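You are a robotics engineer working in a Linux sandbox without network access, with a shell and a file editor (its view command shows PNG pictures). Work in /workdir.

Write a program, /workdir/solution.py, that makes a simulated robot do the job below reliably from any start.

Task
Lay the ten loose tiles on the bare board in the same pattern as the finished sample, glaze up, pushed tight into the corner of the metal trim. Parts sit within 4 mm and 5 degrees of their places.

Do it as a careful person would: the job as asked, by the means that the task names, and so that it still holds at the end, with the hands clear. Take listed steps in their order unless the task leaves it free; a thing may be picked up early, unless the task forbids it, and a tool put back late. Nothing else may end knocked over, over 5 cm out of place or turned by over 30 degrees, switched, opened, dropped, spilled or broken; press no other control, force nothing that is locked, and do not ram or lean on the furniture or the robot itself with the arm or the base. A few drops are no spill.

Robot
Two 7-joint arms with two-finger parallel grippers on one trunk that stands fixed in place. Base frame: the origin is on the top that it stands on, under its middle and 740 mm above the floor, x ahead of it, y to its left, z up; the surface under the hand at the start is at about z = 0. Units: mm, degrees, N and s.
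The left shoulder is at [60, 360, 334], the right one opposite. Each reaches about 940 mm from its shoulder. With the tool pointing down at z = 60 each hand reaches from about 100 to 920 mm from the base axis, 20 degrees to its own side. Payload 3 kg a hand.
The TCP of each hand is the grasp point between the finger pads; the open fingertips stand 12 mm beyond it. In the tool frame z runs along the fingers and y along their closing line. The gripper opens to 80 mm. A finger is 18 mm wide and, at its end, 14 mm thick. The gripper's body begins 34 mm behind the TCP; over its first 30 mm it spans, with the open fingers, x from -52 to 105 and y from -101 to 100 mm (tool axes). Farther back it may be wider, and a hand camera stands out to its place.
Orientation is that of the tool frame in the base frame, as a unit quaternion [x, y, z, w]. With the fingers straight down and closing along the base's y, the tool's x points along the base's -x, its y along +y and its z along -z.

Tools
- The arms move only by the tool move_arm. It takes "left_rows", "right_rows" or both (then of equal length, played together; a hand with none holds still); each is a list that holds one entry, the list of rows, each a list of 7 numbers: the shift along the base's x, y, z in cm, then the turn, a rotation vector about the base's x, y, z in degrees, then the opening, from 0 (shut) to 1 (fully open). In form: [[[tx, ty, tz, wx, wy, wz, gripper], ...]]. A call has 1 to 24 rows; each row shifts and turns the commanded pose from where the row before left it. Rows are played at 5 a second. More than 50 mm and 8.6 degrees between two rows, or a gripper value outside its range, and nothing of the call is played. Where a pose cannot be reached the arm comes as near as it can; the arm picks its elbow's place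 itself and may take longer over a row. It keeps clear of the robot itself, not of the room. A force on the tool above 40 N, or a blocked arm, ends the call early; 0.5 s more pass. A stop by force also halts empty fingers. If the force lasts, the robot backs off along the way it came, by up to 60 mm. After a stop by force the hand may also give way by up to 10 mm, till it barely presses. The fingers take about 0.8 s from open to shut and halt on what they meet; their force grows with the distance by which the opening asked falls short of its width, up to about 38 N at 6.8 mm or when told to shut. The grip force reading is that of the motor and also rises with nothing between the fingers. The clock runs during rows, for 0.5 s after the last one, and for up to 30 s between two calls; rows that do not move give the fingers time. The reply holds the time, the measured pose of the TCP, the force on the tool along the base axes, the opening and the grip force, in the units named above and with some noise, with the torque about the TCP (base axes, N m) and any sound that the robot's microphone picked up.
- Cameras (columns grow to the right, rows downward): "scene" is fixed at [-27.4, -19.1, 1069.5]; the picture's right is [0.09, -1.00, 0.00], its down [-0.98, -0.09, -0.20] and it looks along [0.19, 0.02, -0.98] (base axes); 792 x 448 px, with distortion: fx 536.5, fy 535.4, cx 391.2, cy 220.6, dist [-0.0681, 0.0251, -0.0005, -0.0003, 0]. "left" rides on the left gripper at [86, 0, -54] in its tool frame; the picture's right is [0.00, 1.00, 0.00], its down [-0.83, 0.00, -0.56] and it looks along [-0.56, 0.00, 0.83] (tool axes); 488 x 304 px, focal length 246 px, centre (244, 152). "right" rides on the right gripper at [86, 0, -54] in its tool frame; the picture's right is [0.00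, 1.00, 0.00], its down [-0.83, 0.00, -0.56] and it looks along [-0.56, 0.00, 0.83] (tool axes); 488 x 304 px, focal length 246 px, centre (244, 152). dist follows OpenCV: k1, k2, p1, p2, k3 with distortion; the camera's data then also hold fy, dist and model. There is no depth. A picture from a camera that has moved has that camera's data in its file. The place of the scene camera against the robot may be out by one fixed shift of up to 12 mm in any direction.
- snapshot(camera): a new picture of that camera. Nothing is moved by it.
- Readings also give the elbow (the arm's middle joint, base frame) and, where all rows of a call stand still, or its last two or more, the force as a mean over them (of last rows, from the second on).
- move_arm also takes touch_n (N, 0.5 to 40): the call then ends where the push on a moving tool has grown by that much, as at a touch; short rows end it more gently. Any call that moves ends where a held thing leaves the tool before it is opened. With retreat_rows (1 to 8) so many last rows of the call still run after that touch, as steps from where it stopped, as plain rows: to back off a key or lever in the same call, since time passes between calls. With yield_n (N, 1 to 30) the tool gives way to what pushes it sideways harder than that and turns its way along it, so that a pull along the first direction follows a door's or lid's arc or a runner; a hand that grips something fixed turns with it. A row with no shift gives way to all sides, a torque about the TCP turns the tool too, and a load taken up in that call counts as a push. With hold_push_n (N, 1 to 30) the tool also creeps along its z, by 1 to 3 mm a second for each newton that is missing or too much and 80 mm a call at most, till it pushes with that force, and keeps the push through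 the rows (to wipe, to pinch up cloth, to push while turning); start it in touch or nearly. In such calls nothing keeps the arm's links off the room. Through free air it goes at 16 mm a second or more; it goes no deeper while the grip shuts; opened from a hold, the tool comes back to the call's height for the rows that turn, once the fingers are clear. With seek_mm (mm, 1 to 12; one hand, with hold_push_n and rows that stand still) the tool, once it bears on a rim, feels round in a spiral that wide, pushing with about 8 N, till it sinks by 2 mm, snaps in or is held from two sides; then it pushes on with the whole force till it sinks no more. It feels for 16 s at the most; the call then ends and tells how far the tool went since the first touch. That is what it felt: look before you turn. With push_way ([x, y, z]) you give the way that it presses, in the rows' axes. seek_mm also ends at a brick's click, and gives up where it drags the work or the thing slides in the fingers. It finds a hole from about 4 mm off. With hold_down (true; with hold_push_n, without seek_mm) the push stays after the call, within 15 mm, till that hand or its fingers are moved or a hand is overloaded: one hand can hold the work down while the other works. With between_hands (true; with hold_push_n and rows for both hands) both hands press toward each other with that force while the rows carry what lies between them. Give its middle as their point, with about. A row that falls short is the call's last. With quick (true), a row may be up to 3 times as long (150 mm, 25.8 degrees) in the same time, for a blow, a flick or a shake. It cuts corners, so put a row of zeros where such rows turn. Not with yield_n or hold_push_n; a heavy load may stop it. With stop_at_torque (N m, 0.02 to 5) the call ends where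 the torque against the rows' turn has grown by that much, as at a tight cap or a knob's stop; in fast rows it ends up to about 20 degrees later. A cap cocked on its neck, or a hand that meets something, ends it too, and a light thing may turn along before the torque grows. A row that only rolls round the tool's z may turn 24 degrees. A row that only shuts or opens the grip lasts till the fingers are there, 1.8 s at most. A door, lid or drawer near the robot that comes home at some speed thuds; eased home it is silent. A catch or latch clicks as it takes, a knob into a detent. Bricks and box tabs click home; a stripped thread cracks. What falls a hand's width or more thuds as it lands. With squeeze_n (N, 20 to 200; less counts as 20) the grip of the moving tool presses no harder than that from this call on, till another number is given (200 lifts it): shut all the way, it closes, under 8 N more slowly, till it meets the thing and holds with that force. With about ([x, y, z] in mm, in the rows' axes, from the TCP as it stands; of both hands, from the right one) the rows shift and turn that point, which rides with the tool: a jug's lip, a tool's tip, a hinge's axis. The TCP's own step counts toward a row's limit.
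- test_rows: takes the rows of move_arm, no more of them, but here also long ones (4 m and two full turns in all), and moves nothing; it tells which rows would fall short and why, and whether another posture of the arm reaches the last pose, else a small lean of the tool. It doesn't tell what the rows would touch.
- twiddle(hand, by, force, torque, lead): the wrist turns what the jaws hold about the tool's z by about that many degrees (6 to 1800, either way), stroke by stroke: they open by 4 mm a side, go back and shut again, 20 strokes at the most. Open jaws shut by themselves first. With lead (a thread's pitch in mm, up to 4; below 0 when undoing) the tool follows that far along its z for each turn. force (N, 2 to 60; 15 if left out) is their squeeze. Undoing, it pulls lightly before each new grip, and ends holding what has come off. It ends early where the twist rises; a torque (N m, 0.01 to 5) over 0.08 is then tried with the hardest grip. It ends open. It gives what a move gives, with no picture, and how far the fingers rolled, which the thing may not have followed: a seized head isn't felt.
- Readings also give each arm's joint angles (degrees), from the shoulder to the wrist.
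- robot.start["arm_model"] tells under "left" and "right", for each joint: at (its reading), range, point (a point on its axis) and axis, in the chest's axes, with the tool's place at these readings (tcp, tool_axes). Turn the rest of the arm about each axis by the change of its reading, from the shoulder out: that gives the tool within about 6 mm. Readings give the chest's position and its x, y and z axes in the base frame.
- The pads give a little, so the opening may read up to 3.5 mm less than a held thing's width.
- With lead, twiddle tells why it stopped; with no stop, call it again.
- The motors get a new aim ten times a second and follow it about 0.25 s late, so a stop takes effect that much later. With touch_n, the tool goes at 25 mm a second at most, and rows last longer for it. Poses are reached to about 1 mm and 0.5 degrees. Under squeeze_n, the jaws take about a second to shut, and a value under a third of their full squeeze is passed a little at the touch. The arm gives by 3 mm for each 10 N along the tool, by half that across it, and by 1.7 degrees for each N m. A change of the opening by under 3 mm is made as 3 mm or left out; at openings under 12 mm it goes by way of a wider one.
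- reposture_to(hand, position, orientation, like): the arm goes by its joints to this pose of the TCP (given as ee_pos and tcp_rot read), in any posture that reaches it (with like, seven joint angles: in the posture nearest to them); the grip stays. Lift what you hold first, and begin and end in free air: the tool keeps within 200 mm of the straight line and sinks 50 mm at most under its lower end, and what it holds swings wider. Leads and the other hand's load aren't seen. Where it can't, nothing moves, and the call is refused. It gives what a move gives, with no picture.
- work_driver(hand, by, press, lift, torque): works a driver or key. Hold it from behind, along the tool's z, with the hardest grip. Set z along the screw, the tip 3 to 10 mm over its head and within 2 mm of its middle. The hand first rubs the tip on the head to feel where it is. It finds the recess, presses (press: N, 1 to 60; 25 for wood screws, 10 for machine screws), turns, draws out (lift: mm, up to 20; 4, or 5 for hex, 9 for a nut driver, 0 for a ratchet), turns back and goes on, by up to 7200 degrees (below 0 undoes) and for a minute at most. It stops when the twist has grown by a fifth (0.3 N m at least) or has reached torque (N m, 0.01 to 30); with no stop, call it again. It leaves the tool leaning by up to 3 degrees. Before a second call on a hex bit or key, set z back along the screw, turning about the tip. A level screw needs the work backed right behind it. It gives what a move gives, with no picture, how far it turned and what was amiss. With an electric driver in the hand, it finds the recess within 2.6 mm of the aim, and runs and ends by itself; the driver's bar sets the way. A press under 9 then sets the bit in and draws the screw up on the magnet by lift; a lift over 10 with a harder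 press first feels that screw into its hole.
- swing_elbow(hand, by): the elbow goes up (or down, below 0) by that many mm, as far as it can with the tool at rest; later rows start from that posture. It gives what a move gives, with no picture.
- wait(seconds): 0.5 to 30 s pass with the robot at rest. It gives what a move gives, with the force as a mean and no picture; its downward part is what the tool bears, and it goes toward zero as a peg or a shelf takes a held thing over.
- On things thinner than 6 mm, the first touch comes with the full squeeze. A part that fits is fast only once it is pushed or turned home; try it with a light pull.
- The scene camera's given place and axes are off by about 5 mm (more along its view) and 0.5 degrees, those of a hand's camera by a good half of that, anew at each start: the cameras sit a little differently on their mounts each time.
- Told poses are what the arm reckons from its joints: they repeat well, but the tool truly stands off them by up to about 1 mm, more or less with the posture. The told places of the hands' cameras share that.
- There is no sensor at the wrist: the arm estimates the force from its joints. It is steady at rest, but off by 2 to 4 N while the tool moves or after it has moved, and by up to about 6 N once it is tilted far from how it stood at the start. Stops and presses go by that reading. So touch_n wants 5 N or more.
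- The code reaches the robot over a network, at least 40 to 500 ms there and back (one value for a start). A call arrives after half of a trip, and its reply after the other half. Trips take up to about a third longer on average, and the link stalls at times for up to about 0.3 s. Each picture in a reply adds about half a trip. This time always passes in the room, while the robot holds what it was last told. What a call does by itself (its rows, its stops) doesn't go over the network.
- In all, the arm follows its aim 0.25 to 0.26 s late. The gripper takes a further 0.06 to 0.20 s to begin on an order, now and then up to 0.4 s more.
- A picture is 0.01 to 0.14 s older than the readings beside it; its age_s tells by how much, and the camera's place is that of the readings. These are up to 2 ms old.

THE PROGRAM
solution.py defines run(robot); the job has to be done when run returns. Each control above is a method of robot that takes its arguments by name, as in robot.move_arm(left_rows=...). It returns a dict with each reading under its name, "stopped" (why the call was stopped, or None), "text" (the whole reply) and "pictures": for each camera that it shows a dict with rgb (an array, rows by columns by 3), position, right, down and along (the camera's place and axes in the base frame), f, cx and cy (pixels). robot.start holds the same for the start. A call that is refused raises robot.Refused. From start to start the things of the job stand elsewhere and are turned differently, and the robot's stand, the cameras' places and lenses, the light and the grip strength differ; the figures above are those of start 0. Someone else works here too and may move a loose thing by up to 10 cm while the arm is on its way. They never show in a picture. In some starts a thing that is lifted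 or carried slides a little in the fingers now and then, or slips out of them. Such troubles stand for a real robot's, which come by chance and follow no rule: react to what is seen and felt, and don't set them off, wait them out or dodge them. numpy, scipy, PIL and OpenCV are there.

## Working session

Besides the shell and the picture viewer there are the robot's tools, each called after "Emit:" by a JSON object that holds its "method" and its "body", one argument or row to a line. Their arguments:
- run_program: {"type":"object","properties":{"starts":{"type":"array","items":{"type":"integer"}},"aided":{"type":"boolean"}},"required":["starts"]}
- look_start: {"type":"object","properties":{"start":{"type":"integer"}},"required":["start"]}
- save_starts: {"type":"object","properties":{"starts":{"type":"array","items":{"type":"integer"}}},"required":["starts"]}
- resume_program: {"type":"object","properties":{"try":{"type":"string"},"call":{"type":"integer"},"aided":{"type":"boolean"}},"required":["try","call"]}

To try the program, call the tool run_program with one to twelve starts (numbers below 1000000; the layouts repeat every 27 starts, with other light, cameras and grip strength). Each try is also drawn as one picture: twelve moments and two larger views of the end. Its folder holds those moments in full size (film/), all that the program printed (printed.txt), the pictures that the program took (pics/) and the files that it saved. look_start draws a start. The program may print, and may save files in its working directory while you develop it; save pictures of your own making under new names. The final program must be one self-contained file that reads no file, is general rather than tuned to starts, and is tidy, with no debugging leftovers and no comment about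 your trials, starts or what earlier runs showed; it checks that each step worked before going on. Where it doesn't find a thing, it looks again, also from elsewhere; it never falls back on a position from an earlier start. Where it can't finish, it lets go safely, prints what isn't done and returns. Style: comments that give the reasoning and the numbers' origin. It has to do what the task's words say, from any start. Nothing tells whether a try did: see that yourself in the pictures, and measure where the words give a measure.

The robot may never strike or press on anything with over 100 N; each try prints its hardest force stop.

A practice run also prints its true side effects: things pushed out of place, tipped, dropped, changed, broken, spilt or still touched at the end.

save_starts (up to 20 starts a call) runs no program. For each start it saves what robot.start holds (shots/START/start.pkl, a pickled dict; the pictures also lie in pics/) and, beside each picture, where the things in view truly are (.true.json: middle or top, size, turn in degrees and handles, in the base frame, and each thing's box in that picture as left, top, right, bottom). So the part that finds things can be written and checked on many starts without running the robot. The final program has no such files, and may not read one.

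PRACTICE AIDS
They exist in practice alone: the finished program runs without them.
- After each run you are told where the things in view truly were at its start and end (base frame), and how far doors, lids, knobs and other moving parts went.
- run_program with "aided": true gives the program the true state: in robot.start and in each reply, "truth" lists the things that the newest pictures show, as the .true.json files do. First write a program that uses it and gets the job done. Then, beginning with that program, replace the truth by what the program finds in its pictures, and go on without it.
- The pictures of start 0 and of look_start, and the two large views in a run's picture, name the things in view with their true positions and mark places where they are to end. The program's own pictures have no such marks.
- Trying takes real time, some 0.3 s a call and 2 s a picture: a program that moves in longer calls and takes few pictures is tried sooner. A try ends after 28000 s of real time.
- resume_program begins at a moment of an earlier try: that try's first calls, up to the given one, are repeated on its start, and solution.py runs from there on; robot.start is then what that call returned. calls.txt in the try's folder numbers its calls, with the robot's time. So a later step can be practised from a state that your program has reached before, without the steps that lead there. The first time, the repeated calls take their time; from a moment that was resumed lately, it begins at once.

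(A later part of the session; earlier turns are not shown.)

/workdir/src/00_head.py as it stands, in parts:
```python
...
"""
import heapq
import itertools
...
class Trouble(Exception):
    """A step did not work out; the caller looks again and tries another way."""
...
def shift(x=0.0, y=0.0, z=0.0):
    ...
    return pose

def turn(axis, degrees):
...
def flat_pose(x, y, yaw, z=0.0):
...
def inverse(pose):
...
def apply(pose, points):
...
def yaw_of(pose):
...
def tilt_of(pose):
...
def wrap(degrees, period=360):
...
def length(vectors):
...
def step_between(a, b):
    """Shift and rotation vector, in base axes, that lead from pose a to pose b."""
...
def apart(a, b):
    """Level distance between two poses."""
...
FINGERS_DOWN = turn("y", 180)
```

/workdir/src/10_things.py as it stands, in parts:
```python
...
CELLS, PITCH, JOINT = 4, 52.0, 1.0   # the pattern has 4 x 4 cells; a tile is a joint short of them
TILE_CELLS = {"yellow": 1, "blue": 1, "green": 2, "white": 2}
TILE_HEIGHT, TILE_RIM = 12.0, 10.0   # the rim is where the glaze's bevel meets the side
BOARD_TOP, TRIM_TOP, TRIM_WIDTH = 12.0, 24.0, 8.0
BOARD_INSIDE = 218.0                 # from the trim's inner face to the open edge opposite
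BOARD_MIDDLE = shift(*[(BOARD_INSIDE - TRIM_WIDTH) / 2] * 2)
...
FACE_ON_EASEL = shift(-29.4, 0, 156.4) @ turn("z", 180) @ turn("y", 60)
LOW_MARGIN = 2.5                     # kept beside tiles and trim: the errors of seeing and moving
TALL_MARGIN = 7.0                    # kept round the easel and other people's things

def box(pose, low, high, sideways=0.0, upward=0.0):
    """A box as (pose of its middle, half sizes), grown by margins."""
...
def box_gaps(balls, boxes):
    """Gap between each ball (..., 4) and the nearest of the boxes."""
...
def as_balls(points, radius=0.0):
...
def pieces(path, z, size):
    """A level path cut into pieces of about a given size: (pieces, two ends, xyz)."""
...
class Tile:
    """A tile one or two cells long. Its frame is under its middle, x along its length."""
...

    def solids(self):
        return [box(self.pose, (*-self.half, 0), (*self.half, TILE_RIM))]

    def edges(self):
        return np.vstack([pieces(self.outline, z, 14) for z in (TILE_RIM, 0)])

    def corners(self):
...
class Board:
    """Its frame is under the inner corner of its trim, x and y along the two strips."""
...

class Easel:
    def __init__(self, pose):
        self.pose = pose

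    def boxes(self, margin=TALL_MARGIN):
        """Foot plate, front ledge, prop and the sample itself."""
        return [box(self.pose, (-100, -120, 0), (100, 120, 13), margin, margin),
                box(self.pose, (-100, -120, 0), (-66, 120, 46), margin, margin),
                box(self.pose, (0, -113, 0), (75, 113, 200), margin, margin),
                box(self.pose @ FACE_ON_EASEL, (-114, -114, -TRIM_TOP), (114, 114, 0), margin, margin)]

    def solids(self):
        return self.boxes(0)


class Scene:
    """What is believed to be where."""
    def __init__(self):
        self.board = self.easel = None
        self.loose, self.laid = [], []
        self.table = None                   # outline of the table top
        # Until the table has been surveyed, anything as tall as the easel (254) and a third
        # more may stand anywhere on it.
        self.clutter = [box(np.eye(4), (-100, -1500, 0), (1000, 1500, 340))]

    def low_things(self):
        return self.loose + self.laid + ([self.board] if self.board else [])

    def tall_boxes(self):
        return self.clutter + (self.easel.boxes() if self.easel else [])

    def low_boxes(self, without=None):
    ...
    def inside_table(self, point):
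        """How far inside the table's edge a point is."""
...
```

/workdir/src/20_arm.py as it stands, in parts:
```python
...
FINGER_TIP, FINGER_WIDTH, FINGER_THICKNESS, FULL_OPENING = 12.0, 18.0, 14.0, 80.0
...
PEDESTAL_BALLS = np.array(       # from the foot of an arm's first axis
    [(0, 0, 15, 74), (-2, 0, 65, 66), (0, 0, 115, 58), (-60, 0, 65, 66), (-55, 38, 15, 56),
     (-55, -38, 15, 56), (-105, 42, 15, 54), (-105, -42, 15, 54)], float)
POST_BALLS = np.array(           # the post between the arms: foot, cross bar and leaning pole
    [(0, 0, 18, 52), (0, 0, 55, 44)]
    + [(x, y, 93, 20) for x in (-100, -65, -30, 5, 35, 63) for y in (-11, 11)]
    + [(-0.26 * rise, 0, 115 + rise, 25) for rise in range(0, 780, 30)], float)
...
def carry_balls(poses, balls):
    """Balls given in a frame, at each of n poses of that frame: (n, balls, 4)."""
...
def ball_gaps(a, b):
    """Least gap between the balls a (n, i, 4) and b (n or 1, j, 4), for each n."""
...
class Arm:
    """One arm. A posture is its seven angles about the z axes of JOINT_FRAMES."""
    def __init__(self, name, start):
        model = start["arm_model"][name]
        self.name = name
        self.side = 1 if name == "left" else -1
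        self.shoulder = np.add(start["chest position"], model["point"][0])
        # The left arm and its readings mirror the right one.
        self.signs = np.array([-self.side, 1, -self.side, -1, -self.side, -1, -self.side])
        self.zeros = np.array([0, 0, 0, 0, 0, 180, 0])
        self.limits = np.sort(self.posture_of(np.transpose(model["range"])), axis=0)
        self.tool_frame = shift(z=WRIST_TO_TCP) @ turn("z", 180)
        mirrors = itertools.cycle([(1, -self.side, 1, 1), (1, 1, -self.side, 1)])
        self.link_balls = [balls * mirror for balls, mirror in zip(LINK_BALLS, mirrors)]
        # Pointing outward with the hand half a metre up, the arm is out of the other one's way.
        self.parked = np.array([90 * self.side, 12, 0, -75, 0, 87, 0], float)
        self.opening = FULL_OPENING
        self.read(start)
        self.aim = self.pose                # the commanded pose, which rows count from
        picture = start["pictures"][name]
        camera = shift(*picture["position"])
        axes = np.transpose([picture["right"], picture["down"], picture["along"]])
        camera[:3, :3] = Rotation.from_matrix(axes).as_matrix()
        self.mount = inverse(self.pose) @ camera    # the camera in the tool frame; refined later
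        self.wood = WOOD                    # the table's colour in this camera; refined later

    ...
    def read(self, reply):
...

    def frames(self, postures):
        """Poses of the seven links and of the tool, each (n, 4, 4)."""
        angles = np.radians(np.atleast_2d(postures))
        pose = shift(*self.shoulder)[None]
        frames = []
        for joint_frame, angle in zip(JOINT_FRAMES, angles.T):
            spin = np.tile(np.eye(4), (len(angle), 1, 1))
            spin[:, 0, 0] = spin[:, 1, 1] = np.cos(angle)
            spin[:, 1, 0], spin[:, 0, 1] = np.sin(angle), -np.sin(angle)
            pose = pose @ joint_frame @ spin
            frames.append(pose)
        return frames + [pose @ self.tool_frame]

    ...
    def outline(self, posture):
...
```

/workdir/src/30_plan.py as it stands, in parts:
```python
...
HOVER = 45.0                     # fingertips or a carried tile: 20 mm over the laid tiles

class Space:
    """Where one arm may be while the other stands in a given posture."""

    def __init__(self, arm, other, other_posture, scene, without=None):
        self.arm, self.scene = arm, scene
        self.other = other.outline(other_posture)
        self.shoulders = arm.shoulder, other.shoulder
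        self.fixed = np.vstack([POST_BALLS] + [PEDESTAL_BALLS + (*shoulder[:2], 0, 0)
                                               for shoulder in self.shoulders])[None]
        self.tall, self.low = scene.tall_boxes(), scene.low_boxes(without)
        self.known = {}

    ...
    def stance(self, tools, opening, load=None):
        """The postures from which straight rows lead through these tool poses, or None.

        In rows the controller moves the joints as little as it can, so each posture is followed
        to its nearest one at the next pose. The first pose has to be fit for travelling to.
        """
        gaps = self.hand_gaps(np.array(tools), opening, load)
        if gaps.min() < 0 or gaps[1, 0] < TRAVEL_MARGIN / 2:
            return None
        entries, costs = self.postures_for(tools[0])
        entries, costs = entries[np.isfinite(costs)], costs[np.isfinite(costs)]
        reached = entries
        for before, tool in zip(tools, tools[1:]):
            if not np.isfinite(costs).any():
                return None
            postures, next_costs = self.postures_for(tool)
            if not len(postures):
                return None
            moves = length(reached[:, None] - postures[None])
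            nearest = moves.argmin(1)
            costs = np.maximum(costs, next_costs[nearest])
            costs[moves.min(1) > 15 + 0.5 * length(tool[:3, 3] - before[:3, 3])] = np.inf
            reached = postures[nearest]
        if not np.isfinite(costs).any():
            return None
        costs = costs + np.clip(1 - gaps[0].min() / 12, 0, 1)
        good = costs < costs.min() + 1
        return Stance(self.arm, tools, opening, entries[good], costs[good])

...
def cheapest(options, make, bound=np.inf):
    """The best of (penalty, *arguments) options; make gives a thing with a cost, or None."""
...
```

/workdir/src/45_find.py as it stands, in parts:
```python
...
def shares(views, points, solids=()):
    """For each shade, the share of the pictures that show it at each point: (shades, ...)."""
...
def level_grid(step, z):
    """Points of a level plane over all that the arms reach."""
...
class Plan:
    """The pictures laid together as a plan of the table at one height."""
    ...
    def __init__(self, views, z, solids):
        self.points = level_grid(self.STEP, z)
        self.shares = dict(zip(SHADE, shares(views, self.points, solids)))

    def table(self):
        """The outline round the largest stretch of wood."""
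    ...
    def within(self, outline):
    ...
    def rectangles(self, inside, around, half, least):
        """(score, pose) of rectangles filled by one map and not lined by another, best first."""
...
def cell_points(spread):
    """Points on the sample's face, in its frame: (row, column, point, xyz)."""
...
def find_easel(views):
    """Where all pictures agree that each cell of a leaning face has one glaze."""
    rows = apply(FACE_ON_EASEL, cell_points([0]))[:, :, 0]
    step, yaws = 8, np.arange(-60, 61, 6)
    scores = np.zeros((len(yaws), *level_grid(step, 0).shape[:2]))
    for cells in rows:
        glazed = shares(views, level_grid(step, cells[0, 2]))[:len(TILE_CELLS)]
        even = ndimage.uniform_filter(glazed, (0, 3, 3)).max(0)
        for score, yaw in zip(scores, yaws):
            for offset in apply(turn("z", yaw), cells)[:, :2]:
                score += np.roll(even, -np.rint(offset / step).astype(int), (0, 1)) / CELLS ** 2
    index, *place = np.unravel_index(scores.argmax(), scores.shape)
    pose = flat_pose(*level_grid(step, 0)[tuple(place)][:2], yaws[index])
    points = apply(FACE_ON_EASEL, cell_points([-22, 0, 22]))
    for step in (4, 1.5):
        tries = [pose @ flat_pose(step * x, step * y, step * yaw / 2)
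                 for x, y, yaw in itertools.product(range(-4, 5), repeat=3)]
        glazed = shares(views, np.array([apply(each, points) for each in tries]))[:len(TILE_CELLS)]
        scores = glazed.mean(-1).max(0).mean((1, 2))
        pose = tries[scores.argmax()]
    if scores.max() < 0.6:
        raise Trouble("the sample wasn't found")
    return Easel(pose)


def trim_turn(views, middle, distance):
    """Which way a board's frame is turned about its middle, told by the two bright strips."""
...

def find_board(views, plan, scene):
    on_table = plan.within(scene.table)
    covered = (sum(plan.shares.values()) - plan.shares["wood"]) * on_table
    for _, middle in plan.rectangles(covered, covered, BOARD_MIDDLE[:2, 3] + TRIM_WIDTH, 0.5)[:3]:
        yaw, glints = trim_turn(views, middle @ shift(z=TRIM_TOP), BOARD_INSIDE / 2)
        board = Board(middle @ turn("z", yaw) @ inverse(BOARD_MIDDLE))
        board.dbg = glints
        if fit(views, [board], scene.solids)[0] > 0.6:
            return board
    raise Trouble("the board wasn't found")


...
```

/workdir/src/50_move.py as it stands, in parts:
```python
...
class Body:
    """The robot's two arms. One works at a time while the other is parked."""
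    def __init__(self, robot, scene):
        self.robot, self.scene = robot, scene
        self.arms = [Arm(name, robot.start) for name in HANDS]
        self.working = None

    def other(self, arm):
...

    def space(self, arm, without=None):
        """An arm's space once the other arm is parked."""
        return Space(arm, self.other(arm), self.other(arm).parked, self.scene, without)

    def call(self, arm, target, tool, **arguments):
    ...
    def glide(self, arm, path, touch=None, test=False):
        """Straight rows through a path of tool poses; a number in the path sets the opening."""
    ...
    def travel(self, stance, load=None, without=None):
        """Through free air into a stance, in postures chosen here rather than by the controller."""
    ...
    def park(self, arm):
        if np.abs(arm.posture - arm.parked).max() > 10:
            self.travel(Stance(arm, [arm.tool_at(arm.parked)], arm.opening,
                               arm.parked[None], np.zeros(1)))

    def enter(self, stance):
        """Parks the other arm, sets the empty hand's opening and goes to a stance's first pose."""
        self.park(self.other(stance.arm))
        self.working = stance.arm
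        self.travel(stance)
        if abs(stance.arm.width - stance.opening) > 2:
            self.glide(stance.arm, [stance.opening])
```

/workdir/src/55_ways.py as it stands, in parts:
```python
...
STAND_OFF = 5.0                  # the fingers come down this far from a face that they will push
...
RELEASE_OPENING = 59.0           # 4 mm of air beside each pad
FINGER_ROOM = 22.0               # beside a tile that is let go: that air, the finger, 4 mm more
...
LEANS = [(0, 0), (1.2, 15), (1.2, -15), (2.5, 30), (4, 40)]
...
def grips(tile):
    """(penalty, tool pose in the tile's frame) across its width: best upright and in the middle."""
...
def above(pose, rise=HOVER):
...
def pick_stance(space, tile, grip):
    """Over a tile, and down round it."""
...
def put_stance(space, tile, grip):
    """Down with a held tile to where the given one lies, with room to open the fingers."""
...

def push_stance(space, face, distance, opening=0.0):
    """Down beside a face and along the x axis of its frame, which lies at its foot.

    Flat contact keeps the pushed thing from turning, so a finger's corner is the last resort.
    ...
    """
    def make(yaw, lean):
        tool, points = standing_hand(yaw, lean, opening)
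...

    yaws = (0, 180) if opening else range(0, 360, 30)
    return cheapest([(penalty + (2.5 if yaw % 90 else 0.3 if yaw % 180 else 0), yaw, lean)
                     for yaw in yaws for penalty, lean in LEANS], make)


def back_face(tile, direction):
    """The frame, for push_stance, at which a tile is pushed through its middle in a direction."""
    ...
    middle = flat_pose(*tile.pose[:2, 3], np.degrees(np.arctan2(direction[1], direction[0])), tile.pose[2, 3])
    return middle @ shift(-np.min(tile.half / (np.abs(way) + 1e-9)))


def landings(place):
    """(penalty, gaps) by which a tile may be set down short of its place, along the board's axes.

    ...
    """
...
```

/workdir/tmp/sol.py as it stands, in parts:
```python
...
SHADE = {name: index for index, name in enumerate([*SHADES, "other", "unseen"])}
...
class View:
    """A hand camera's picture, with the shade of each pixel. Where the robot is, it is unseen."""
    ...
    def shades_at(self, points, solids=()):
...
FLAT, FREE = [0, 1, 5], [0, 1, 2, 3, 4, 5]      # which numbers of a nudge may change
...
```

```bash
cd /workdir && python3 - <<'E'
s=open('src/45_find.py').read()
s=s.replace('''    step, yaws = 8, np.arange(-60, 61, 6)
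    scores = np.zeros((len(yaws), *level_grid(step, 0).shape[:2]))
''','''    step, yaws = 8, np.arange(-60, 61, 6)
    scores = np.zeros((len(yaws), len(TILE_CELLS), *level_grid(step, 0).shape[:2]))
''').replace("(0, 3, 3)).max(0)","(0, 3, 3))").replace('''.astype(int), (0, 1)) / CELLS ** 2
''','''.astype(int), (1, 2)) / CELLS ** 2
    scores = np.minimum(scores, 0.4).sum(1)     # a face of one colour, such as a sign, isn't it
''')
a=s.index("def find_board")
s=s[:a]+'''def pairings(cells, colours):
    """All ways to cover the cells with tiles of their colours, each tile as a list of cells."""
    if not cells:
        yield []
        return
    first = row, column = min(cells)
    shapes = ([[first]] if TILE_CELLS[colours[first]] == 1
              else [[first, (row + 1, column)], [first, (row, column + 1)]])
    for shape in shapes:
        if all(cell in cells and colours[cell] == colours[first] for cell in shape):
            yield from ([shape] + rest for rest in pairings(cells - set(shape), colours))


def read_pattern(views, easel):
    """The sample's tiles in the frame of a board, pushed tight, in an order fit for laying."""
    face = easel.pose @ FACE_ON_EASEL
    yaw, easel.dbg = trim_turn(views, face, (CELLS * PITCH + TRIM_WIDTH) / 2)
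    face = face @ turn("z", yaw)
    glazed = shares(views, apply(face, cell_points([-14, 0, 14])))[:len(TILE_CELLS)].mean(-1)
    easel.dbg2 = glazed.max(0).min()
    colours = {cell: list(TILE_CELLS)[index] for cell, index in np.ndenumerate(glazed.argmax(0))}
    ways = list(pairings(set(colours), colours))
    if glazed.max(0).min() < 0.5 or not ways:
        raise Trouble("the sample's pattern couldn't be read")

    def tile_of(shape, corner):
        tile = Tile(colours[shape[0]], turn("z", 90 * (shape[-1][1] - shape[0][1])))
        return tile.at(shift(*(corner - tile.corners().min(0)[:2]), BOARD_TOP) @ tile.pose)

    def joints_seen(way):
        board = face @ shift(-CELLS * PITCH / 2, -CELLS * PITCH / 2, -BOARD_TOP - TILE_HEIGHT)
        tiles = [tile_of(shape, np.multiply(shape[0], PITCH) + JOINT / 2) for shape in way]
        return sum(fit(views, [tile.at(board @ tile.pose) for tile in tiles], list, (2, 2)))

    shapes = max(ways, key=joints_seen) if len(ways) > 1 else ways[0]
    # A tile is due once all between it and the two strips are laid; it comes to rest on those.
    places, ends = [], {}
    while shapes:
        before = [[[tuple(cell - step) for cell in np.array(shape) if tuple(cell - step) not in shape
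                    and min(cell - step) >= 0] for step in np.eye(2, dtype=int)] for shape in shapes]
        index = next(i for i, sides in enumerate(before) if set(sides[0] + sides[1]) <= set(ends))
        corner = [max([ends[cell][axis] for cell in side], default=0)
                  for axis, side in enumerate(before[index])]
        places.append(tile_of(shapes[index], corner))
        ends.update(dict.fromkeys(shapes.pop(index), places[-1].corners().max(0)))
    return places


def find_board(views, scene):
    """A square of the board's size that isn't wood, with wood round it and a board's edges."""
    plan = Plan(views, BOARD_TOP, scene.easel.solids())
    covered = plan.covered * plan.within(scene.table)
    for _, middle in plan.rectangles(covered, plan.covered, BOARD_MIDDLE[:2, 3] + TRIM_WIDTH, 0.5)[:3]:
        yaw, glints = trim_turn(views, middle @ shift(z=TRIM_TOP), BOARD_INSIDE / 2)
        board = Board(middle @ turn("z", yaw) @ inverse(BOARD_MIDDLE))
        board.dbg = glints
        if fit(views, [board], scene.easel.solids)[0] > 0.6:
            return board
    raise Trouble("the board wasn't found")


def find_tiles(views, scene, colours):
    """Adds tiles of these colours to the scene: what has their shade and edges, surest first."""
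    plan = Plan(views, TILE_RIM, scene.solids())
    rated = []
    for colour in set(colours):
        glazed = plan.shares[colour] * plan.within(scene.table)
        around = (glazed + plan.covered) / 2
        for score, pose in plan.rectangles(glazed, around, Tile(colour, None).half, 0.25)[:6]:
            tile = Tile(colour, pose)
            found = fit(views, [tile], scene.solids, (6, 6))[0]
            tile.dbg = score, found
            if found > 0.7:
                rated.append((score + found, tile))
    scene.dbg = [t for _, t in rated]
    colours = list(colours)
    for _, tile in sorted(rated, key=lambda pair: -pair[0]):
        if tile.colour in colours and box_gaps(tile.balls(), scene.solids()).min() > -4:
            colours.remove(tile.colour)
            scene.loose.append(tile)


def find_clutter(views, scene, robot_balls):
    """Boxes round all else on the table, each as high as no picture shows wood through it."""
    step, solids = 6, scene.solids()

    def filled(points):
        seen = shares(views, points, solids)
        return (seen.sum(0) > 0) & (seen[SHADE["wood"]] < 0.3)

    ground = level_grid(step, 8)
    footprint = filled(ground)
    spots = as_balls(ground[footprint], 15)
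    footprint[footprint] = ((box_gaps(spots, solids) > 0) & (ball_gaps(spots[:, None], robot_balls[None]) > 15)
                            & (np.array([scene.inside_table(spot) for spot in spots]) > 25))
    patches, count = ndimage.label(footprint, np.ones((3, 3)))
    boxes = []
    for patch in range(1, count + 1):
        points = top = ground[patches == patch]
        if len(points) >= 6:
            height = 8
            while len(top) and height < TALLEST:
                height += 10
                top = top[filled(top * (1, 1, 0) + (0, 0, height))]
            overhang = max(0, height - 80) / 2  # what is tall may be wider than its foot
            boxes.append(box(np.eye(4), (*points.min(0)[:2], 0), (*points.max(0)[:2], height),
                             step + overhang + TALL_MARGIN, TALL_MARGIN))
    return boxes
'''
s=s.replace('''shares(views, self.points, solids)))
''','''shares(views, self.points, solids)))
        self.covered = sum(self.shares.values()) - self.shares["wood"]
''')
open('src/45_find.py','w').write(s)

s=open('src/10_things.py').read()
s=s.replace('''TALL_MARGIN = 7.0 ''','''TALLEST = 340.0                      # what is allowed for where things are unknown: the easel and a third
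TALL_MARGIN = 7.0 ''')
a=s.index("        # Until the table has been"); b=s.index("    def low_things")
s=s[:a]+"        self.clutter = None                 # boxes round other people's things\n\n"+s[b:]
s=s.replace('''        return self.clutter + (self.easel.boxes() if self.easel else [])
''','''        """Before the survey all the table is kept clear of, after it the ends far from the job."""
        if self.clutter is None:
            return [box(np.eye(4), (-400, -1500, 0), (1100, 1500, TALLEST))]
        ys = [thing.pose[1, 3] for thing in self.low_things()]
        ends = (-1500, min(ys + [-100]) - 330), (max(ys + [100]) + 330, 1500)
        return self.clutter + self.easel.boxes() + [
            box(np.eye(4), (-400, low, 0), (1100, high, TALLEST)) for low, high in ends]
''')
s=s.replace('''class Easel:''','''class Work:
    """The board and its tiles as one thing."""

    def __init__(self, board, tiles):
        self.pose = board.pose
        self.parts = [Board(np.eye(4))] + [tile.at(inverse(board.pose) @ tile.pose) for tile in tiles]

    def __str__(self):
        return "board"

    def solids(self):
        return [(self.pose @ pose, half) for part in self.parts for pose, half in part.solids()]

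    def edges(self):
        return np.vstack([apply(part.pose, part.edges()) for part in self.parts])


class Easel:''')
s=s.replace('''    def solids(self):
        """What can hide something from a camera."""
        things = self.low_things() + ([self.easel] if self.easel else [])
        return [each for thing in things for each in thing.solids()]
''','''    def solids(self, without=()):
        """What can hide something from a camera."""
        things = [thing for thing in self.low_things() + [self.easel] if thing not in without]
        return [each for thing in things for each in thing.solids()]

    def strays(self):
        """The loose tiles that lie on the board, wholly or in part."""
        footprint = box(self.board.pose, (-TRIM_WIDTH, -TRIM_WIDTH, 0), (BOARD_INSIDE, BOARD_INSIDE, 99))
        return [tile for tile in self.loose if box_gaps(tile.balls(), [footprint]).min() < -4]

    def move_board(self, pose):
        """The board takes along what lies on it."""
        change = pose @ inverse(self.board.pose)
        for thing in self.laid + self.strays() + [self.board]:
            thing.pose = change @ thing.pose

    def supposing(self, board, laid, loose):
        """A scene to plan in, with the board at a pose and tiles laid at places on it."""
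        scene = copy.copy(self)
        scene.board, scene.loose = Board(board), loose
        scene.laid = [place.at(board @ place.pose) for place in laid]
        return scene
''')
open('src/10_things.py','w').write(s)
s=open('src/00_head.py').read().replace("import heapq","import copy\nimport heapq"); open('src/00_head.py','w').write(s)

s=open('src/20_arm.py').read()
s=s.replace("        self.opening = FULL_OPENING\n","        self.opening = FULL_OPENING\n        self.letdowns = []                  # tool poses from which a step has failed\n")
open('src/20_arm.py','w').write(s)
s=open('src/30_plan.py').read()
s=s.replace('''        self.fixed = np.vstack([POST_BALLS] + [PEDESTAL_BALLS + (*shoulder[:2], 0, 0)
                                               for shoulder in self.shoulders])[None]
''','''        self.fixed = fixed_balls([arm, other])[None]
''').replace('''class Space:''','''def fixed_balls(arms):
    return np.vstack([POST_BALLS] + [PEDESTAL_BALLS + (*arm.shoulder[:2], 0, 0) for arm in arms])


class Space:''')
s=s.replace('''        good = costs < costs.min() + 1
''','''        costs += 2 * sum(length(np.concatenate(step_between(tools[0], tool))) < 12
                         for tool in self.arm.letdowns)
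        good = costs < costs.min() + 1
''')
open('src/30_plan.py','w').write(s)

s=open('src/50_move.py').read()
s=s.replace("        self.working = None\n","        self.stance = None                  # the one entered last\n")
s=s.replace('''    def space(self, arm, without=None):
        """An arm's space once the other arm is parked."""
        return Space(arm, self.other(arm), self.other(arm).parked, self.scene, without)
''','''    def spaces(self, without=None, scene=None):
        """Each arm's space once the other arm is parked."""
        return [Space(arm, self.other(arm), self.other(arm).parked, scene or self.scene, without)
                for arm in self.arms]

    def snap(self, arm, picture=None):
        picture = picture or self.robot.snapshot(camera=arm.name)["pictures"][arm.name]
        other = self.other(arm)
        own = [link[0] for link in arm.balls(arm.frames(arm.posture))[:4]]
        return View(picture, arm, np.vstack([fixed_balls(self.arms), other.outline(other.posture)[0], *own]))
''')
s=s.replace("        self.working = stance.arm\n","        self.stance = stance\n")
open('src/50_move.py','w').write(s)

s=open('src/55_ways.py').read()
s=s.replace("def push_stance(space, face, distance, opening=0.0):","def push_stance(spaces, face, distance, opening=0.0, bound=np.inf):").replace("    def make(yaw, lean):","    def make(space, yaw, lean):")
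s=s.replace('''0.3 if yaw % 180 else 0), yaw, lean)
                     for yaw in yaws for penalty, lean in LEANS], make)''','''0.3 if yaw % 180 else 0) + space.arm.idleness(),
                      space, yaw, lean)
                     for space in spaces for yaw in yaws for penalty, lean in LEANS], make, bound)''')
s=s.replace('''    return middle @ shift(-np.min(tile.half / (np.abs(way) + 1e-9)))''','''    askew = FINGER_THICKNESS * np.abs(way).min() / np.abs(way).max()    # one finger touches first
    return middle @ shift(-np.min(tile.half / (np.abs(way) + 1e-9)) - askew)''')
open('src/55_ways.py','w').write(s)
s=open('src/20_arm.py').read()
s=s.replace('''    def frames(self, postures):''','''    def is_parked(self):
        return np.abs(self.posture - self.parked).max() < 10

    def idleness(self):
        """A small penalty for changing arms."""
        return 0.8 * self.is_parked()

    def frames(self, postures):''')
open('src/20_arm.py','w').write(s)
s=open('src/50_move.py').read().replace("if np.abs(arm.posture - arm.parked).max() > 10:","if not arm.is_parked():"); open('src/50_move.py','w').write(s)
E
cat > src/58_look.py <<'E'


# ---------------------------------------------------------------------------------------------
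# Looking
# ---------------------------------------------------------------------------------------------

class Eyes:
    """Takes the hand cameras to where they see well, and keeps the scene up to date."""

    def __init__(self, body):
        self.body, self.scene = body, body.scene
        self.places = None                  # the pattern: tiles in the board's frame, in order
        self.surveys = 0

    def look(self, point, distance, options):
        """A view of a point by the best of the (penalty, arm, heading, slant) options, or None."""
        spaces = {space.arm: space for space in self.body.spaces()}

        def make(arm, heading, slant):
            # The fingers hide the foot of the picture, so the point is put 8 degrees above its middle.
            camera = (shift(*point) @ turn("z", heading) @ turn("y", 180 - slant) @ shift(z=-distance)
                      @ turn("y", -8) @ turn("z", 90))
            return spaces[arm].stance([camera @ inverse(arm.mount)], FULL_OPENING)

        stance = cheapest(options, make, 8)
        if stance is None:
            return None
        stance.opening = stance.arm.width
        try:
            self.body.enter(stance)
        except Trouble:
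            stance.arm.letdowns.append(stance.tools[0])
            return None
        return self.body.snap(stance.arm)

    def look_round(self, point, arms=None, headings=(-90, 0, 90, 180)):
        """Close views from several sides: from 300 mm the board fills the picture."""
        views = [self.look(point, 300, [
            (arm.idleness() + abs(aside) / 40 + abs(slant - 10) / 25, arm, heading + aside, slant)
            for arm in arms or self.body.arms for aside in (0, -30, 30) for slant in (10, -5, 25, -20)])
            for heading in headings]
        return [view for view in views if view]

    def survey(self):
        """Two rows of views from 600 mm over each arm's half of the table, each time from elsewhere."""
        aside, heading = [(0, 0), (110, 40), (-60, -40)][self.surveys % 3]
        self.surveys += 1
        stations = [(270, y) for y in (750, 520, 290, 60)] + [(500, y) for y in (0, 230, 460, 690)]
        views = [self.look((x, arm.side * (y + aside), 0), 600,
                           [(abs(by) / 30, arm, heading + by, 0) for by in (0, -30, 30, -90, 90)])
                 for arm in sorted(self.body.arms, key=Arm.idleness) for x, y in stations]
        if not any(views):
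            raise Trouble("no view of the table could be taken")
        return [view for view in views if view]

    def missing(self):
        have = [tile.colour for tile in self.scene.loose + self.scene.laid]
        need = [place.colour for place in self.places]
        return [colour for colour in TILE_CELLS for _ in range(need.count(colour) - have.count(colour))]

    def get_to_know(self):
        """Finds all things, reads the pattern and calibrates both cameras."""
        scene, body = self.scene, self.body
        scene.board, scene.loose, scene.clutter = None, [], None
        views = self.survey()
        scene.easel = find_easel(views)
        self.places = read_pattern(views, scene.easel)
        scene.table = Plan(views, 0, scene.solids()).table()
        scene.board = find_board(views, scene)
        find_tiles(views, scene, self.missing())
        scene.clutter = find_clutter(views, scene, fixed_balls(body.arms))
        # Seen from four sides, the board tells how a camera is turned; the pads tell where it is.
        for arm in sorted(body.arms, key=Arm.idleness):
            close = self.look_round((scene.board.pose @ BOARD_MIDDLE)[:3, 3], [arm])
            fit(close + [view for view in views if view.arm is arm], scene.low_things(), scene.solids,
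                (8, 4), arms=[arm])
        scene.easel = find_easel(views)

    def take_stock(self, point):
        """Checks the things round a point, and searches all the table for any that has gone."""
        for gather in (lambda: self.look_round(point), self.survey, self.survey):
            views = gather()
            if views and self.check_board(views) and self.check_tiles(views):
                return
        raise Trouble("not found: " + (", ".join(f"a {colour} tile" for colour in self.missing()) or "the board"))

    def in_sight(self, views, thing, solids):
        points = apply(thing.pose, thing.edges().mean(1))
        return sum((view.shades_at(points, solids) != SHADE["unseen"]).mean() > 0.7 for view in views) > 1

    def check_board(self, views):
        scene = self.scene
        work, solids = Work(scene.board, scene.laid), scene.solids([scene.board] + scene.laid)
        if self.in_sight(views, work, solids):
            if fit(views, [work], lambda: solids)[0] < 0.6:
                try:
                    middle = find_board(views, scene).pose @ BOARD_MIDDLE
                except Trouble:
                    return False
                turned = yaw_of(middle) - yaw_of(work.pose)
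                work.pose = middle @ turn("z", wrap(turned, 90) - turned) @ inverse(BOARD_MIDDLE)
                fit(views, [work], lambda: solids)
            scene.move_board(work.pose)
        return True

    def check_tiles(self, views):
        scene = self.scene
        for tile in list(scene.loose):
            if self.in_sight(views, tile, scene.solids([tile])) and fit(views, [tile], scene.solids)[0] < 0.7:
                scene.loose.remove(tile)
        if self.missing():
            find_tiles(views, scene, self.missing())
        return not self.missing()

    def correction(self, view, thing, solids, least):
        """How a way that was planned on the scene has to be moved to suit a close view."""
        believed = thing.pose
        found = fit([view], [thing], lambda: solids, (6, 2))[0]
        change = thing.pose @ inverse(believed)
        if found < least or apart(change @ view.tool, view.tool) > 7:
            raise Trouble(f"the {thing} isn't where it was")
        return change

    def board_correction(self, view, held=None):
        scene = self.scene
        solids = scene.solids([scene.board] + scene.laid) + (held.boxes() if held else [])
        return self.correction(view, Work(scene.board, scene.laid), solids, 0.5)

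    def inspect(self, tiles, count=1):
        """Measures the board and these tiles on it in the same pictures."""
        scene = self.scene
        heading = yaw_of(self.body.stance.arm.pose @ inverse(FINGERS_DOWN))
        views = []
        for by in (0, 90, -90, 180):
            if len(views) < count:
                views += self.look_round((scene.board.pose @ BOARD_MIDDLE)[:3, 3], headings=[heading + by])
        work = Work(scene.board, [tile for tile in scene.laid if tile not in tiles])
        solids = scene.solids([scene.board] + [tile for tile in scene.laid if tile not in tiles])
        if not views or fit(views, [work], lambda: solids, (12, 4))[0] < 0.6:
            raise Trouble("the board isn't where it was")
        scene.move_board(work.pose)
        for tile in tiles:
            if fit(views, [tile], scene.solids, (6, 5))[0] < 0.6:
                raise Trouble(f"the {tile} isn't where it should be")
E
cat > src/60_job.py <<'E'


# ---------------------------------------------------------------------------------------------
# The job
# ---------------------------------------------------------------------------------------------

GENTLY = 10.0                    # N that end a descent; the force reading is off by up to 4
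FIRMLY = 25.0                    # N that end a push; the fully tiled board slides at half that
# A push goes this far past a tile's place. The arm gives by about as much before the loose board
# begins to slide, so the tile ends tight and the board stays.
OVERSHOOT = 1.8
SNUG = 1.0                       # mm and degrees: three times the error of measuring a laid tile
EASY = 3.5                       # the cost up to which a stance needs at most a slight lean
STRIDE = 90.0                    # the board is slid this far at most between two looks
MOST_TROUBLES = 25


class Transfer:
    """How one arm takes a tile to a goal, which is the same tile at another pose."""

    def __init__(self, tile, goal, grip, pick, put):
        self.tile, self.goal, self.grip, self.pick, self.put = tile, goal, grip, pick, put
        self.cost = pick.cost + put.cost


class Shift:
    """A way to slide the board, as the poses after each of its legs."""

    def __init__(self, poses, cost):
        self.poses, self.cost = poses, cost


class Planner:
    """Chooses arms, grips and spots. It moves nothing."""

    def __init__(self, body):
        self.body, self.scene = body, body.scene

    def picks(self, tile):
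        """(cost, space, grip, stance) for each way to pick a tile up."""
        found = [(penalty + space.arm.idleness(), space, grip, pick_stance(space, tile, grip))
                 for space in self.body.spaces(tile) for penalty, grip in grips(tile)]
        return [each for each in found if each[-1]]

    @staticmethod
    def transfer(tile, picks, goal):
        def make(space, grip, pick):
            put = put_stance(space, goal, grip)
            return put and Transfer(tile, goal, grip, pick, put)

        return cheapest(picks, make)

    def push(self, scene, tile, place, axis, overshoot=OVERSHOOT, bound=np.inf):
        """The stance that pushes a tile along one axis of the board until it is level with its place."""
        direction = -scene.board.pose[:3, axis]
        face = back_face(tile, direction)
        home = back_face(place.at(scene.board.pose @ place.pose), direction)
        distance = (home - face)[:3, 3] @ direction + overshoot
        return push_stance(self.body.spaces(tile, scene), face, distance, bound=bound)

    def pushing_cost(self, scene, place, gaps, bound=np.inf):
        cost, gaps = 0, gaps.copy()
        for axis in np.argsort(-gaps):
            stance = self.push(scene, place.at(scene.board.pose @ shift(*gaps) @ place.pose), place, axis,
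                               bound=bound)
            if stance is None:
                return np.inf
            cost, gaps[axis] = max(cost, stance.cost), 0
        return cost

    def fetch(self, tiles, place):
        """The best way to bring one of these tiles to where it can be pushed to its place."""
        scene = self.scene
        picks = {tile: self.picks(tile) for tile in tiles}

        def make(tile, gaps):
            goal = place.at(scene.board.pose @ shift(*gaps) @ place.pose)
            transfer = self.transfer(tile, picks[tile], goal)
            if transfer:
                later = copy.copy(scene)
                later.loose = [other for other in scene.loose if other is not tile]
                transfer.cost += self.pushing_cost(later, place, gaps)
            return transfer

        return cheapest([(penalty, tile, gaps) for tile in tiles if picks[tile]
                         for penalty, gaps in landings(place)], make)

    def is_free(self, tile, room, without, reserved=()):
        """Whether a tile could lie there, with so much room to all else."""
        scene, balls = self.scene, tile.balls()
        return (scene.inside_table(tile.pose[:3, 3]) > 70
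                and box_gaps(balls, scene.low_boxes(without) + scene.tall_boxes() + list(reserved)).min() > room
                and ball_gaps(balls[None], fixed_balls(self.body.arms)[None])[0] > room)

    def aside(self, tile, reserved=()):
        """A way to take a tile to a free spot, best one that both arms can pick from with ease."""
        picks, spaces = self.picks(tile), self.body.spaces(tile)
        best_grip = grips(tile)[0][1]

        def make(goal):
            if not self.is_free(goal, FINGER_ROOM + 5, tile, reserved):
                return None
            again = [pick_stance(space, goal, best_grip) for space in spaces]
            costs = [min(stance.cost, EASY) if stance else EASY for stance in again]
            transfer = self.transfer(tile, picks, goal) if min(costs) < 1.5 else None
            if transfer:
                transfer.cost += sum(costs)
            return transfer

        spots = [flat_pose(x, y, yaw) for x in range(220, 640, 60) for y in range(-720, 721, 60) for yaw in (0, 90)]
        options = [(apart(spot, tile.pose) / 150, tile.at(spot)) for spot in spots if apart(spot, tile.pose) > 60]
        floor = min([penalty + pick.cost for penalty, _, _, pick in picks], default=0)

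        def relative(goal):
            transfer = make(goal)
            if transfer:
                transfer.cost -= floor
            return transfer

        return cheapest(options, relative) if picks else None

    def dislodge(self, tile):
        """A push that takes a tile from where no grip fits to where one does: (stance, pose after)."""
        spaces = self.body.spaces(tile)

        def make(direction, distance):
            way = [tile.at(shift(*direction * part) @ tile.pose) for part in np.arange(distance, 10, -20)]
            if not all(self.is_free(each, -1, tile) for each in way):
                return None
            pick = cheapest([(penalty, space, grip) for space in spaces for penalty, grip in grips(tile)],
                            lambda space, grip: pick_stance(space, way[0], grip), 2 * EASY)
            stance = pick and push_stance(spaces, back_face(tile, direction), distance)
            if stance:
                stance.cost += pick.cost
                stance.after = way[0].pose
            return stance

        return cheapest([(distance / 50, sign * tile.pose[:3, axis], distance)
                         for axis in (0, 1) for sign in (1, -1) for distance in (30, 55, 80, 110)], make)

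    def board_push(self, scene, axis, distance, bound=np.inf):
        """A stance that slides the board along one of its axes with two spread fingers.

        They push on the middle of its outer edge or, while it is bare, on the trim from within.
        """
        way = scene.board.pose @ BOARD_MIDDLE @ turn("z", 90 * axis + 180 * (distance < 0))
        inner = BOARD_MIDDLE[0, 3]
        faces = [(0, way @ shift(-inner - TRIM_WIDTH, 0, BOARD_TOP * (distance > 0)))]
        if distance < 0 and not scene.laid:
            faces.append((0, way @ shift(inner, 0, BOARD_TOP)))
        spaces = self.body.spaces(scene.board, scene)
        return cheapest(faces, lambda face: push_stance(spaces, face, abs(distance), FULL_OPENING, bound))

    def can_slide(self, start, end, laid):
        """Whether the board can be slid along one leg, with the loose tiles out of the way."""
        move = (inverse(start) @ end)[:3, 3]
        axis, strides = np.abs(move).argmax(), int(np.ceil(length(move) / STRIDE))
        return all(self.board_push(self.scene.supposing(start @ shift(*move * done / strides), laid, []),
                                   axis, move[axis] / strides, 1.5 * EASY) for done in range(strides))

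    @staticmethod
    def track(poses, margin):
        """Boxes round what the board sweeps on its way through these poses."""
        boxes = []
        for start, end in zip(poses, poses[1:]):
            move = (inverse(start) @ end)[:2, 3]
            boxes.append(box(start, (*np.minimum(move, 0) - TRIM_WIDTH, 0),
                             (*np.maximum(move, 0) + BOARD_INSIDE, TRIM_TOP), margin))
        return boxes

    def in_the_way(self, poses):
        return [tile for tile in self.scene.loose if box_gaps(tile.balls(), self.track(poses, 12)).min() < 0]

    def laying_cost(self, board, places):
        """How hard the hardest place is with the board at a pose; infinite unless all are easy."""
        worst, bound = 0, EASY + 0.8
        for count in reversed(range(len(places))):
            scene, place = self.scene.supposing(board, places[:count], []), places[count]
            spaces = self.body.spaces(scene=scene)

            def make(gaps, scene=scene, place=place, spaces=spaces):
                pushing = self.pushing_cost(scene, place, gaps, bound)
                goal = place.at(board @ shift(*gaps) @ place.pose)
                put = np.isfinite(pushing) and cheapest(
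                    [(penalty, space, grip) for space in spaces for penalty, grip in grips(goal)],
                    lambda space, grip: put_stance(space, goal, grip), bound)
                return Shift([], max(pushing, put.cost)) if put else None

            best = cheapest([each for each in landings(place) if each[0] < 1], make, bound)
            if best is None:
                return np.inf
            worst = max(worst, best.cost)
        return worst

    def working_spot(self, places):
        """Where to slide the board so that the hands get at all places, and how; None if nowhere.

        It lies at times so close to an arm's foot or the post that no hand fits in between.
        """
        scene, home = self.scene, self.scene.board.pose
        rim = as_balls(pieces(np.array([(0, 0), (1, 0), (1, 1), (0, 1), (0, 0)]) * (BOARD_INSIDE + TRIM_WIDTH)
                              - TRIM_WIDTH, BOARD_TOP, 20)[:, 0])

        def room(pose):
            balls = carry_balls(pose[None], rim)
            return np.array([ball_gaps(balls, fixed_balls(self.body.arms)[None])[0],
                             box_gaps(balls, scene.tall_boxes()).min(), min(map(scene.inside_table, balls[0]))])

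        needed = np.minimum(room(home) - 1, 10)

        def make(poses):
            legs = list(zip(poses, poses[1:]))
            if any((room(pose) < needed).any() for leg in legs for pose in np.linspace(*leg, 10)):
                return None
            cost = self.laying_cost(poses[-1], places)
            # A leg of 25 mm or less needn't be undone: the board then still lies where it lay.
            possible = np.isfinite(cost) and all(
                self.can_slide(a, b, []) and (apart(a, b) <= 25 or self.can_slide(b, a, places)) for a, b in legs)
            return Shift(poses, cost) if possible else None

        options = [(0, [home])]
        distances = [sign * each for each in (24, 50, 80, 120, 160, 200, 250, 300) for sign in (1, -1)]
        ways = [[shift(*np.roll((a, 0), axis))] for a in distances for axis in (0, 1)]
        ways += [[shift(*np.roll((a, 0), axis)), shift(*np.roll((a, b), axis))]
                 for a in distances for b in distances for axis in (0, 1)]
        for way in ways:
            poses = [home] + [home @ each for each in way]
            effort = 1 + 0.3 * len(way) + np.abs(way[-1][:2, 3]).sum() / 150 + 0.6 * len(self.in_the_way(poses))
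            options.append((effort, poses))
        return cheapest(options, make)


class Job:
    def __init__(self, robot):
        self.scene = Scene()
        self.body = Body(robot, self.scene)
        self.eyes, self.planner = Eyes(self.body), Planner(self.body)
        self.carrying = None                # the transfer that is under way
        self.outward = self.homeward = None  # poses that the board is yet to be slid through
        self.checked = False

    # ----- handling a tile

    def pick_up(self, transfer):
        body, scene, tile, arm = self.body, self.scene, transfer.tile, transfer.pick.arm
        body.enter(transfer.pick)
        change = self.eyes.correction(body.snap(arm), tile.at(tile.pose), scene.solids([tile]), 0.6)
        over, at = (change @ tool for tool in transfer.pick.tools)
        body.glide(arm, [above(at, HOVER / 2), at], touch=GENTLY, test=True)
        body.glide(arm, [0])
        if abs(arm.width - 2 * tile.half[1] + 1) > 3:
            raise Trouble(f"the fingers didn't close on the {tile}")
        scene.loose.remove(tile)
        self.carrying = transfer
        body.glide(arm, [over])
        self.check_hold()

    def check_hold(self):
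        if self.carrying.pick.arm.width < PITCH - 8:
            raise Trouble(f"the {self.carrying.tile} slipped out of the fingers")

    def put_down(self, stance):
        """Sets the carried tile down as planned, allowing for how it sits in the fingers by now."""
        body, scene, arm, grip = self.body, self.scene, stance.arm, self.carrying.grip
        body.stance = stance
        body.travel(stance, self.carrying.tile.at(inverse(grip)))
        self.check_hold()
        view = body.snap(arm)
        tile = self.carrying.tile.at(arm.pose @ inverse(grip))
        if fit([view], [tile], list, (6, 2), FREE)[0] < 0.5:
            raise Trouble(f"the {tile} has slid in the fingers")
        goal = stance.tools[-1] @ inverse(grip)
        if goal[2, 3] > BOARD_TOP / 2:
            goal = self.eyes.board_correction(view, tile) @ goal
        at = goal @ inverse(tile.pose) @ arm.pose
        body.glide(arm, [above(at, TILE_HEIGHT + 8), at], touch=GENTLY, test=True)
        self.check_hold()
        body.glide(arm, [RELEASE_OPENING])
        self.carrying, tile.pose = None, stance.tools[-1] @ inverse(grip)
        scene.loose.append(tile)
        body.glide(arm, [above(at, HOVER - goal[2, 3])])

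    def carry(self, transfer):
        self.pick_up(transfer)
        self.put_down(transfer.put)

    def stroke(self, stance, correction):
        """Down, along and up again, moved as a look from above tells."""
        body, arm = self.body, stance.arm
        body.enter(stance)
        change = correction(body.snap(arm))
        _, start, end, _ = (change @ tool for tool in stance.tools)
        body.glide(arm, [above(start, HOVER / 2), start], touch=GENTLY, test=True)
        body.glide(arm, [end], touch=FIRMLY, test=True)
        clear = shift(*(start - end)[:3, 3] * STAND_OFF / apart(start, end)) @ end
        body.glide(arm, [clear, clear, above(clear)])

    def clear_away(self, tile, reserved=()):
        """Takes a tile to a free spot, or pushes it out of a tight one. Tells whether it could."""
        transfer = self.planner.aside(tile, reserved)
        if transfer:
            self.carry(transfer)
            return True
        stance = self.planner.dislodge(tile)
        if stance:
            solids = self.scene.solids([tile])
            self.stroke(stance, lambda view: self.eyes.correction(view, tile.at(tile.pose), solids, 0.6))
            tile.pose = stance.after
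            self.eyes.take_stock(tile.pose[:3, 3])
        return bool(stance)

    # ----- laying

    def misfit(self, tile, place):
        """A tile's gaps to its place along the board's axes, and its twist."""
        pose = inverse(self.scene.board.pose) @ tile.pose
        return (pose - place.pose)[:2, 3], wrap(yaw_of(pose) - yaw_of(place.pose), tile.symmetry)

    def can_be_pushed(self, tile, place):
        gaps, twist = self.misfit(tile, place)
        return (tile.colour == place.colour and gaps.min() > -3 and abs(twist) < 25
                and abs(tile.pose[2, 3] - BOARD_TOP) < 2 and tilt_of(tile.pose) < 3)

    def push(self, tile, place, axis, overshoot):
        stance = self.planner.push(self.scene, tile, place, axis, overshoot)
        if stance is None:
            raise Trouble(f"no hand gets behind the {tile}")
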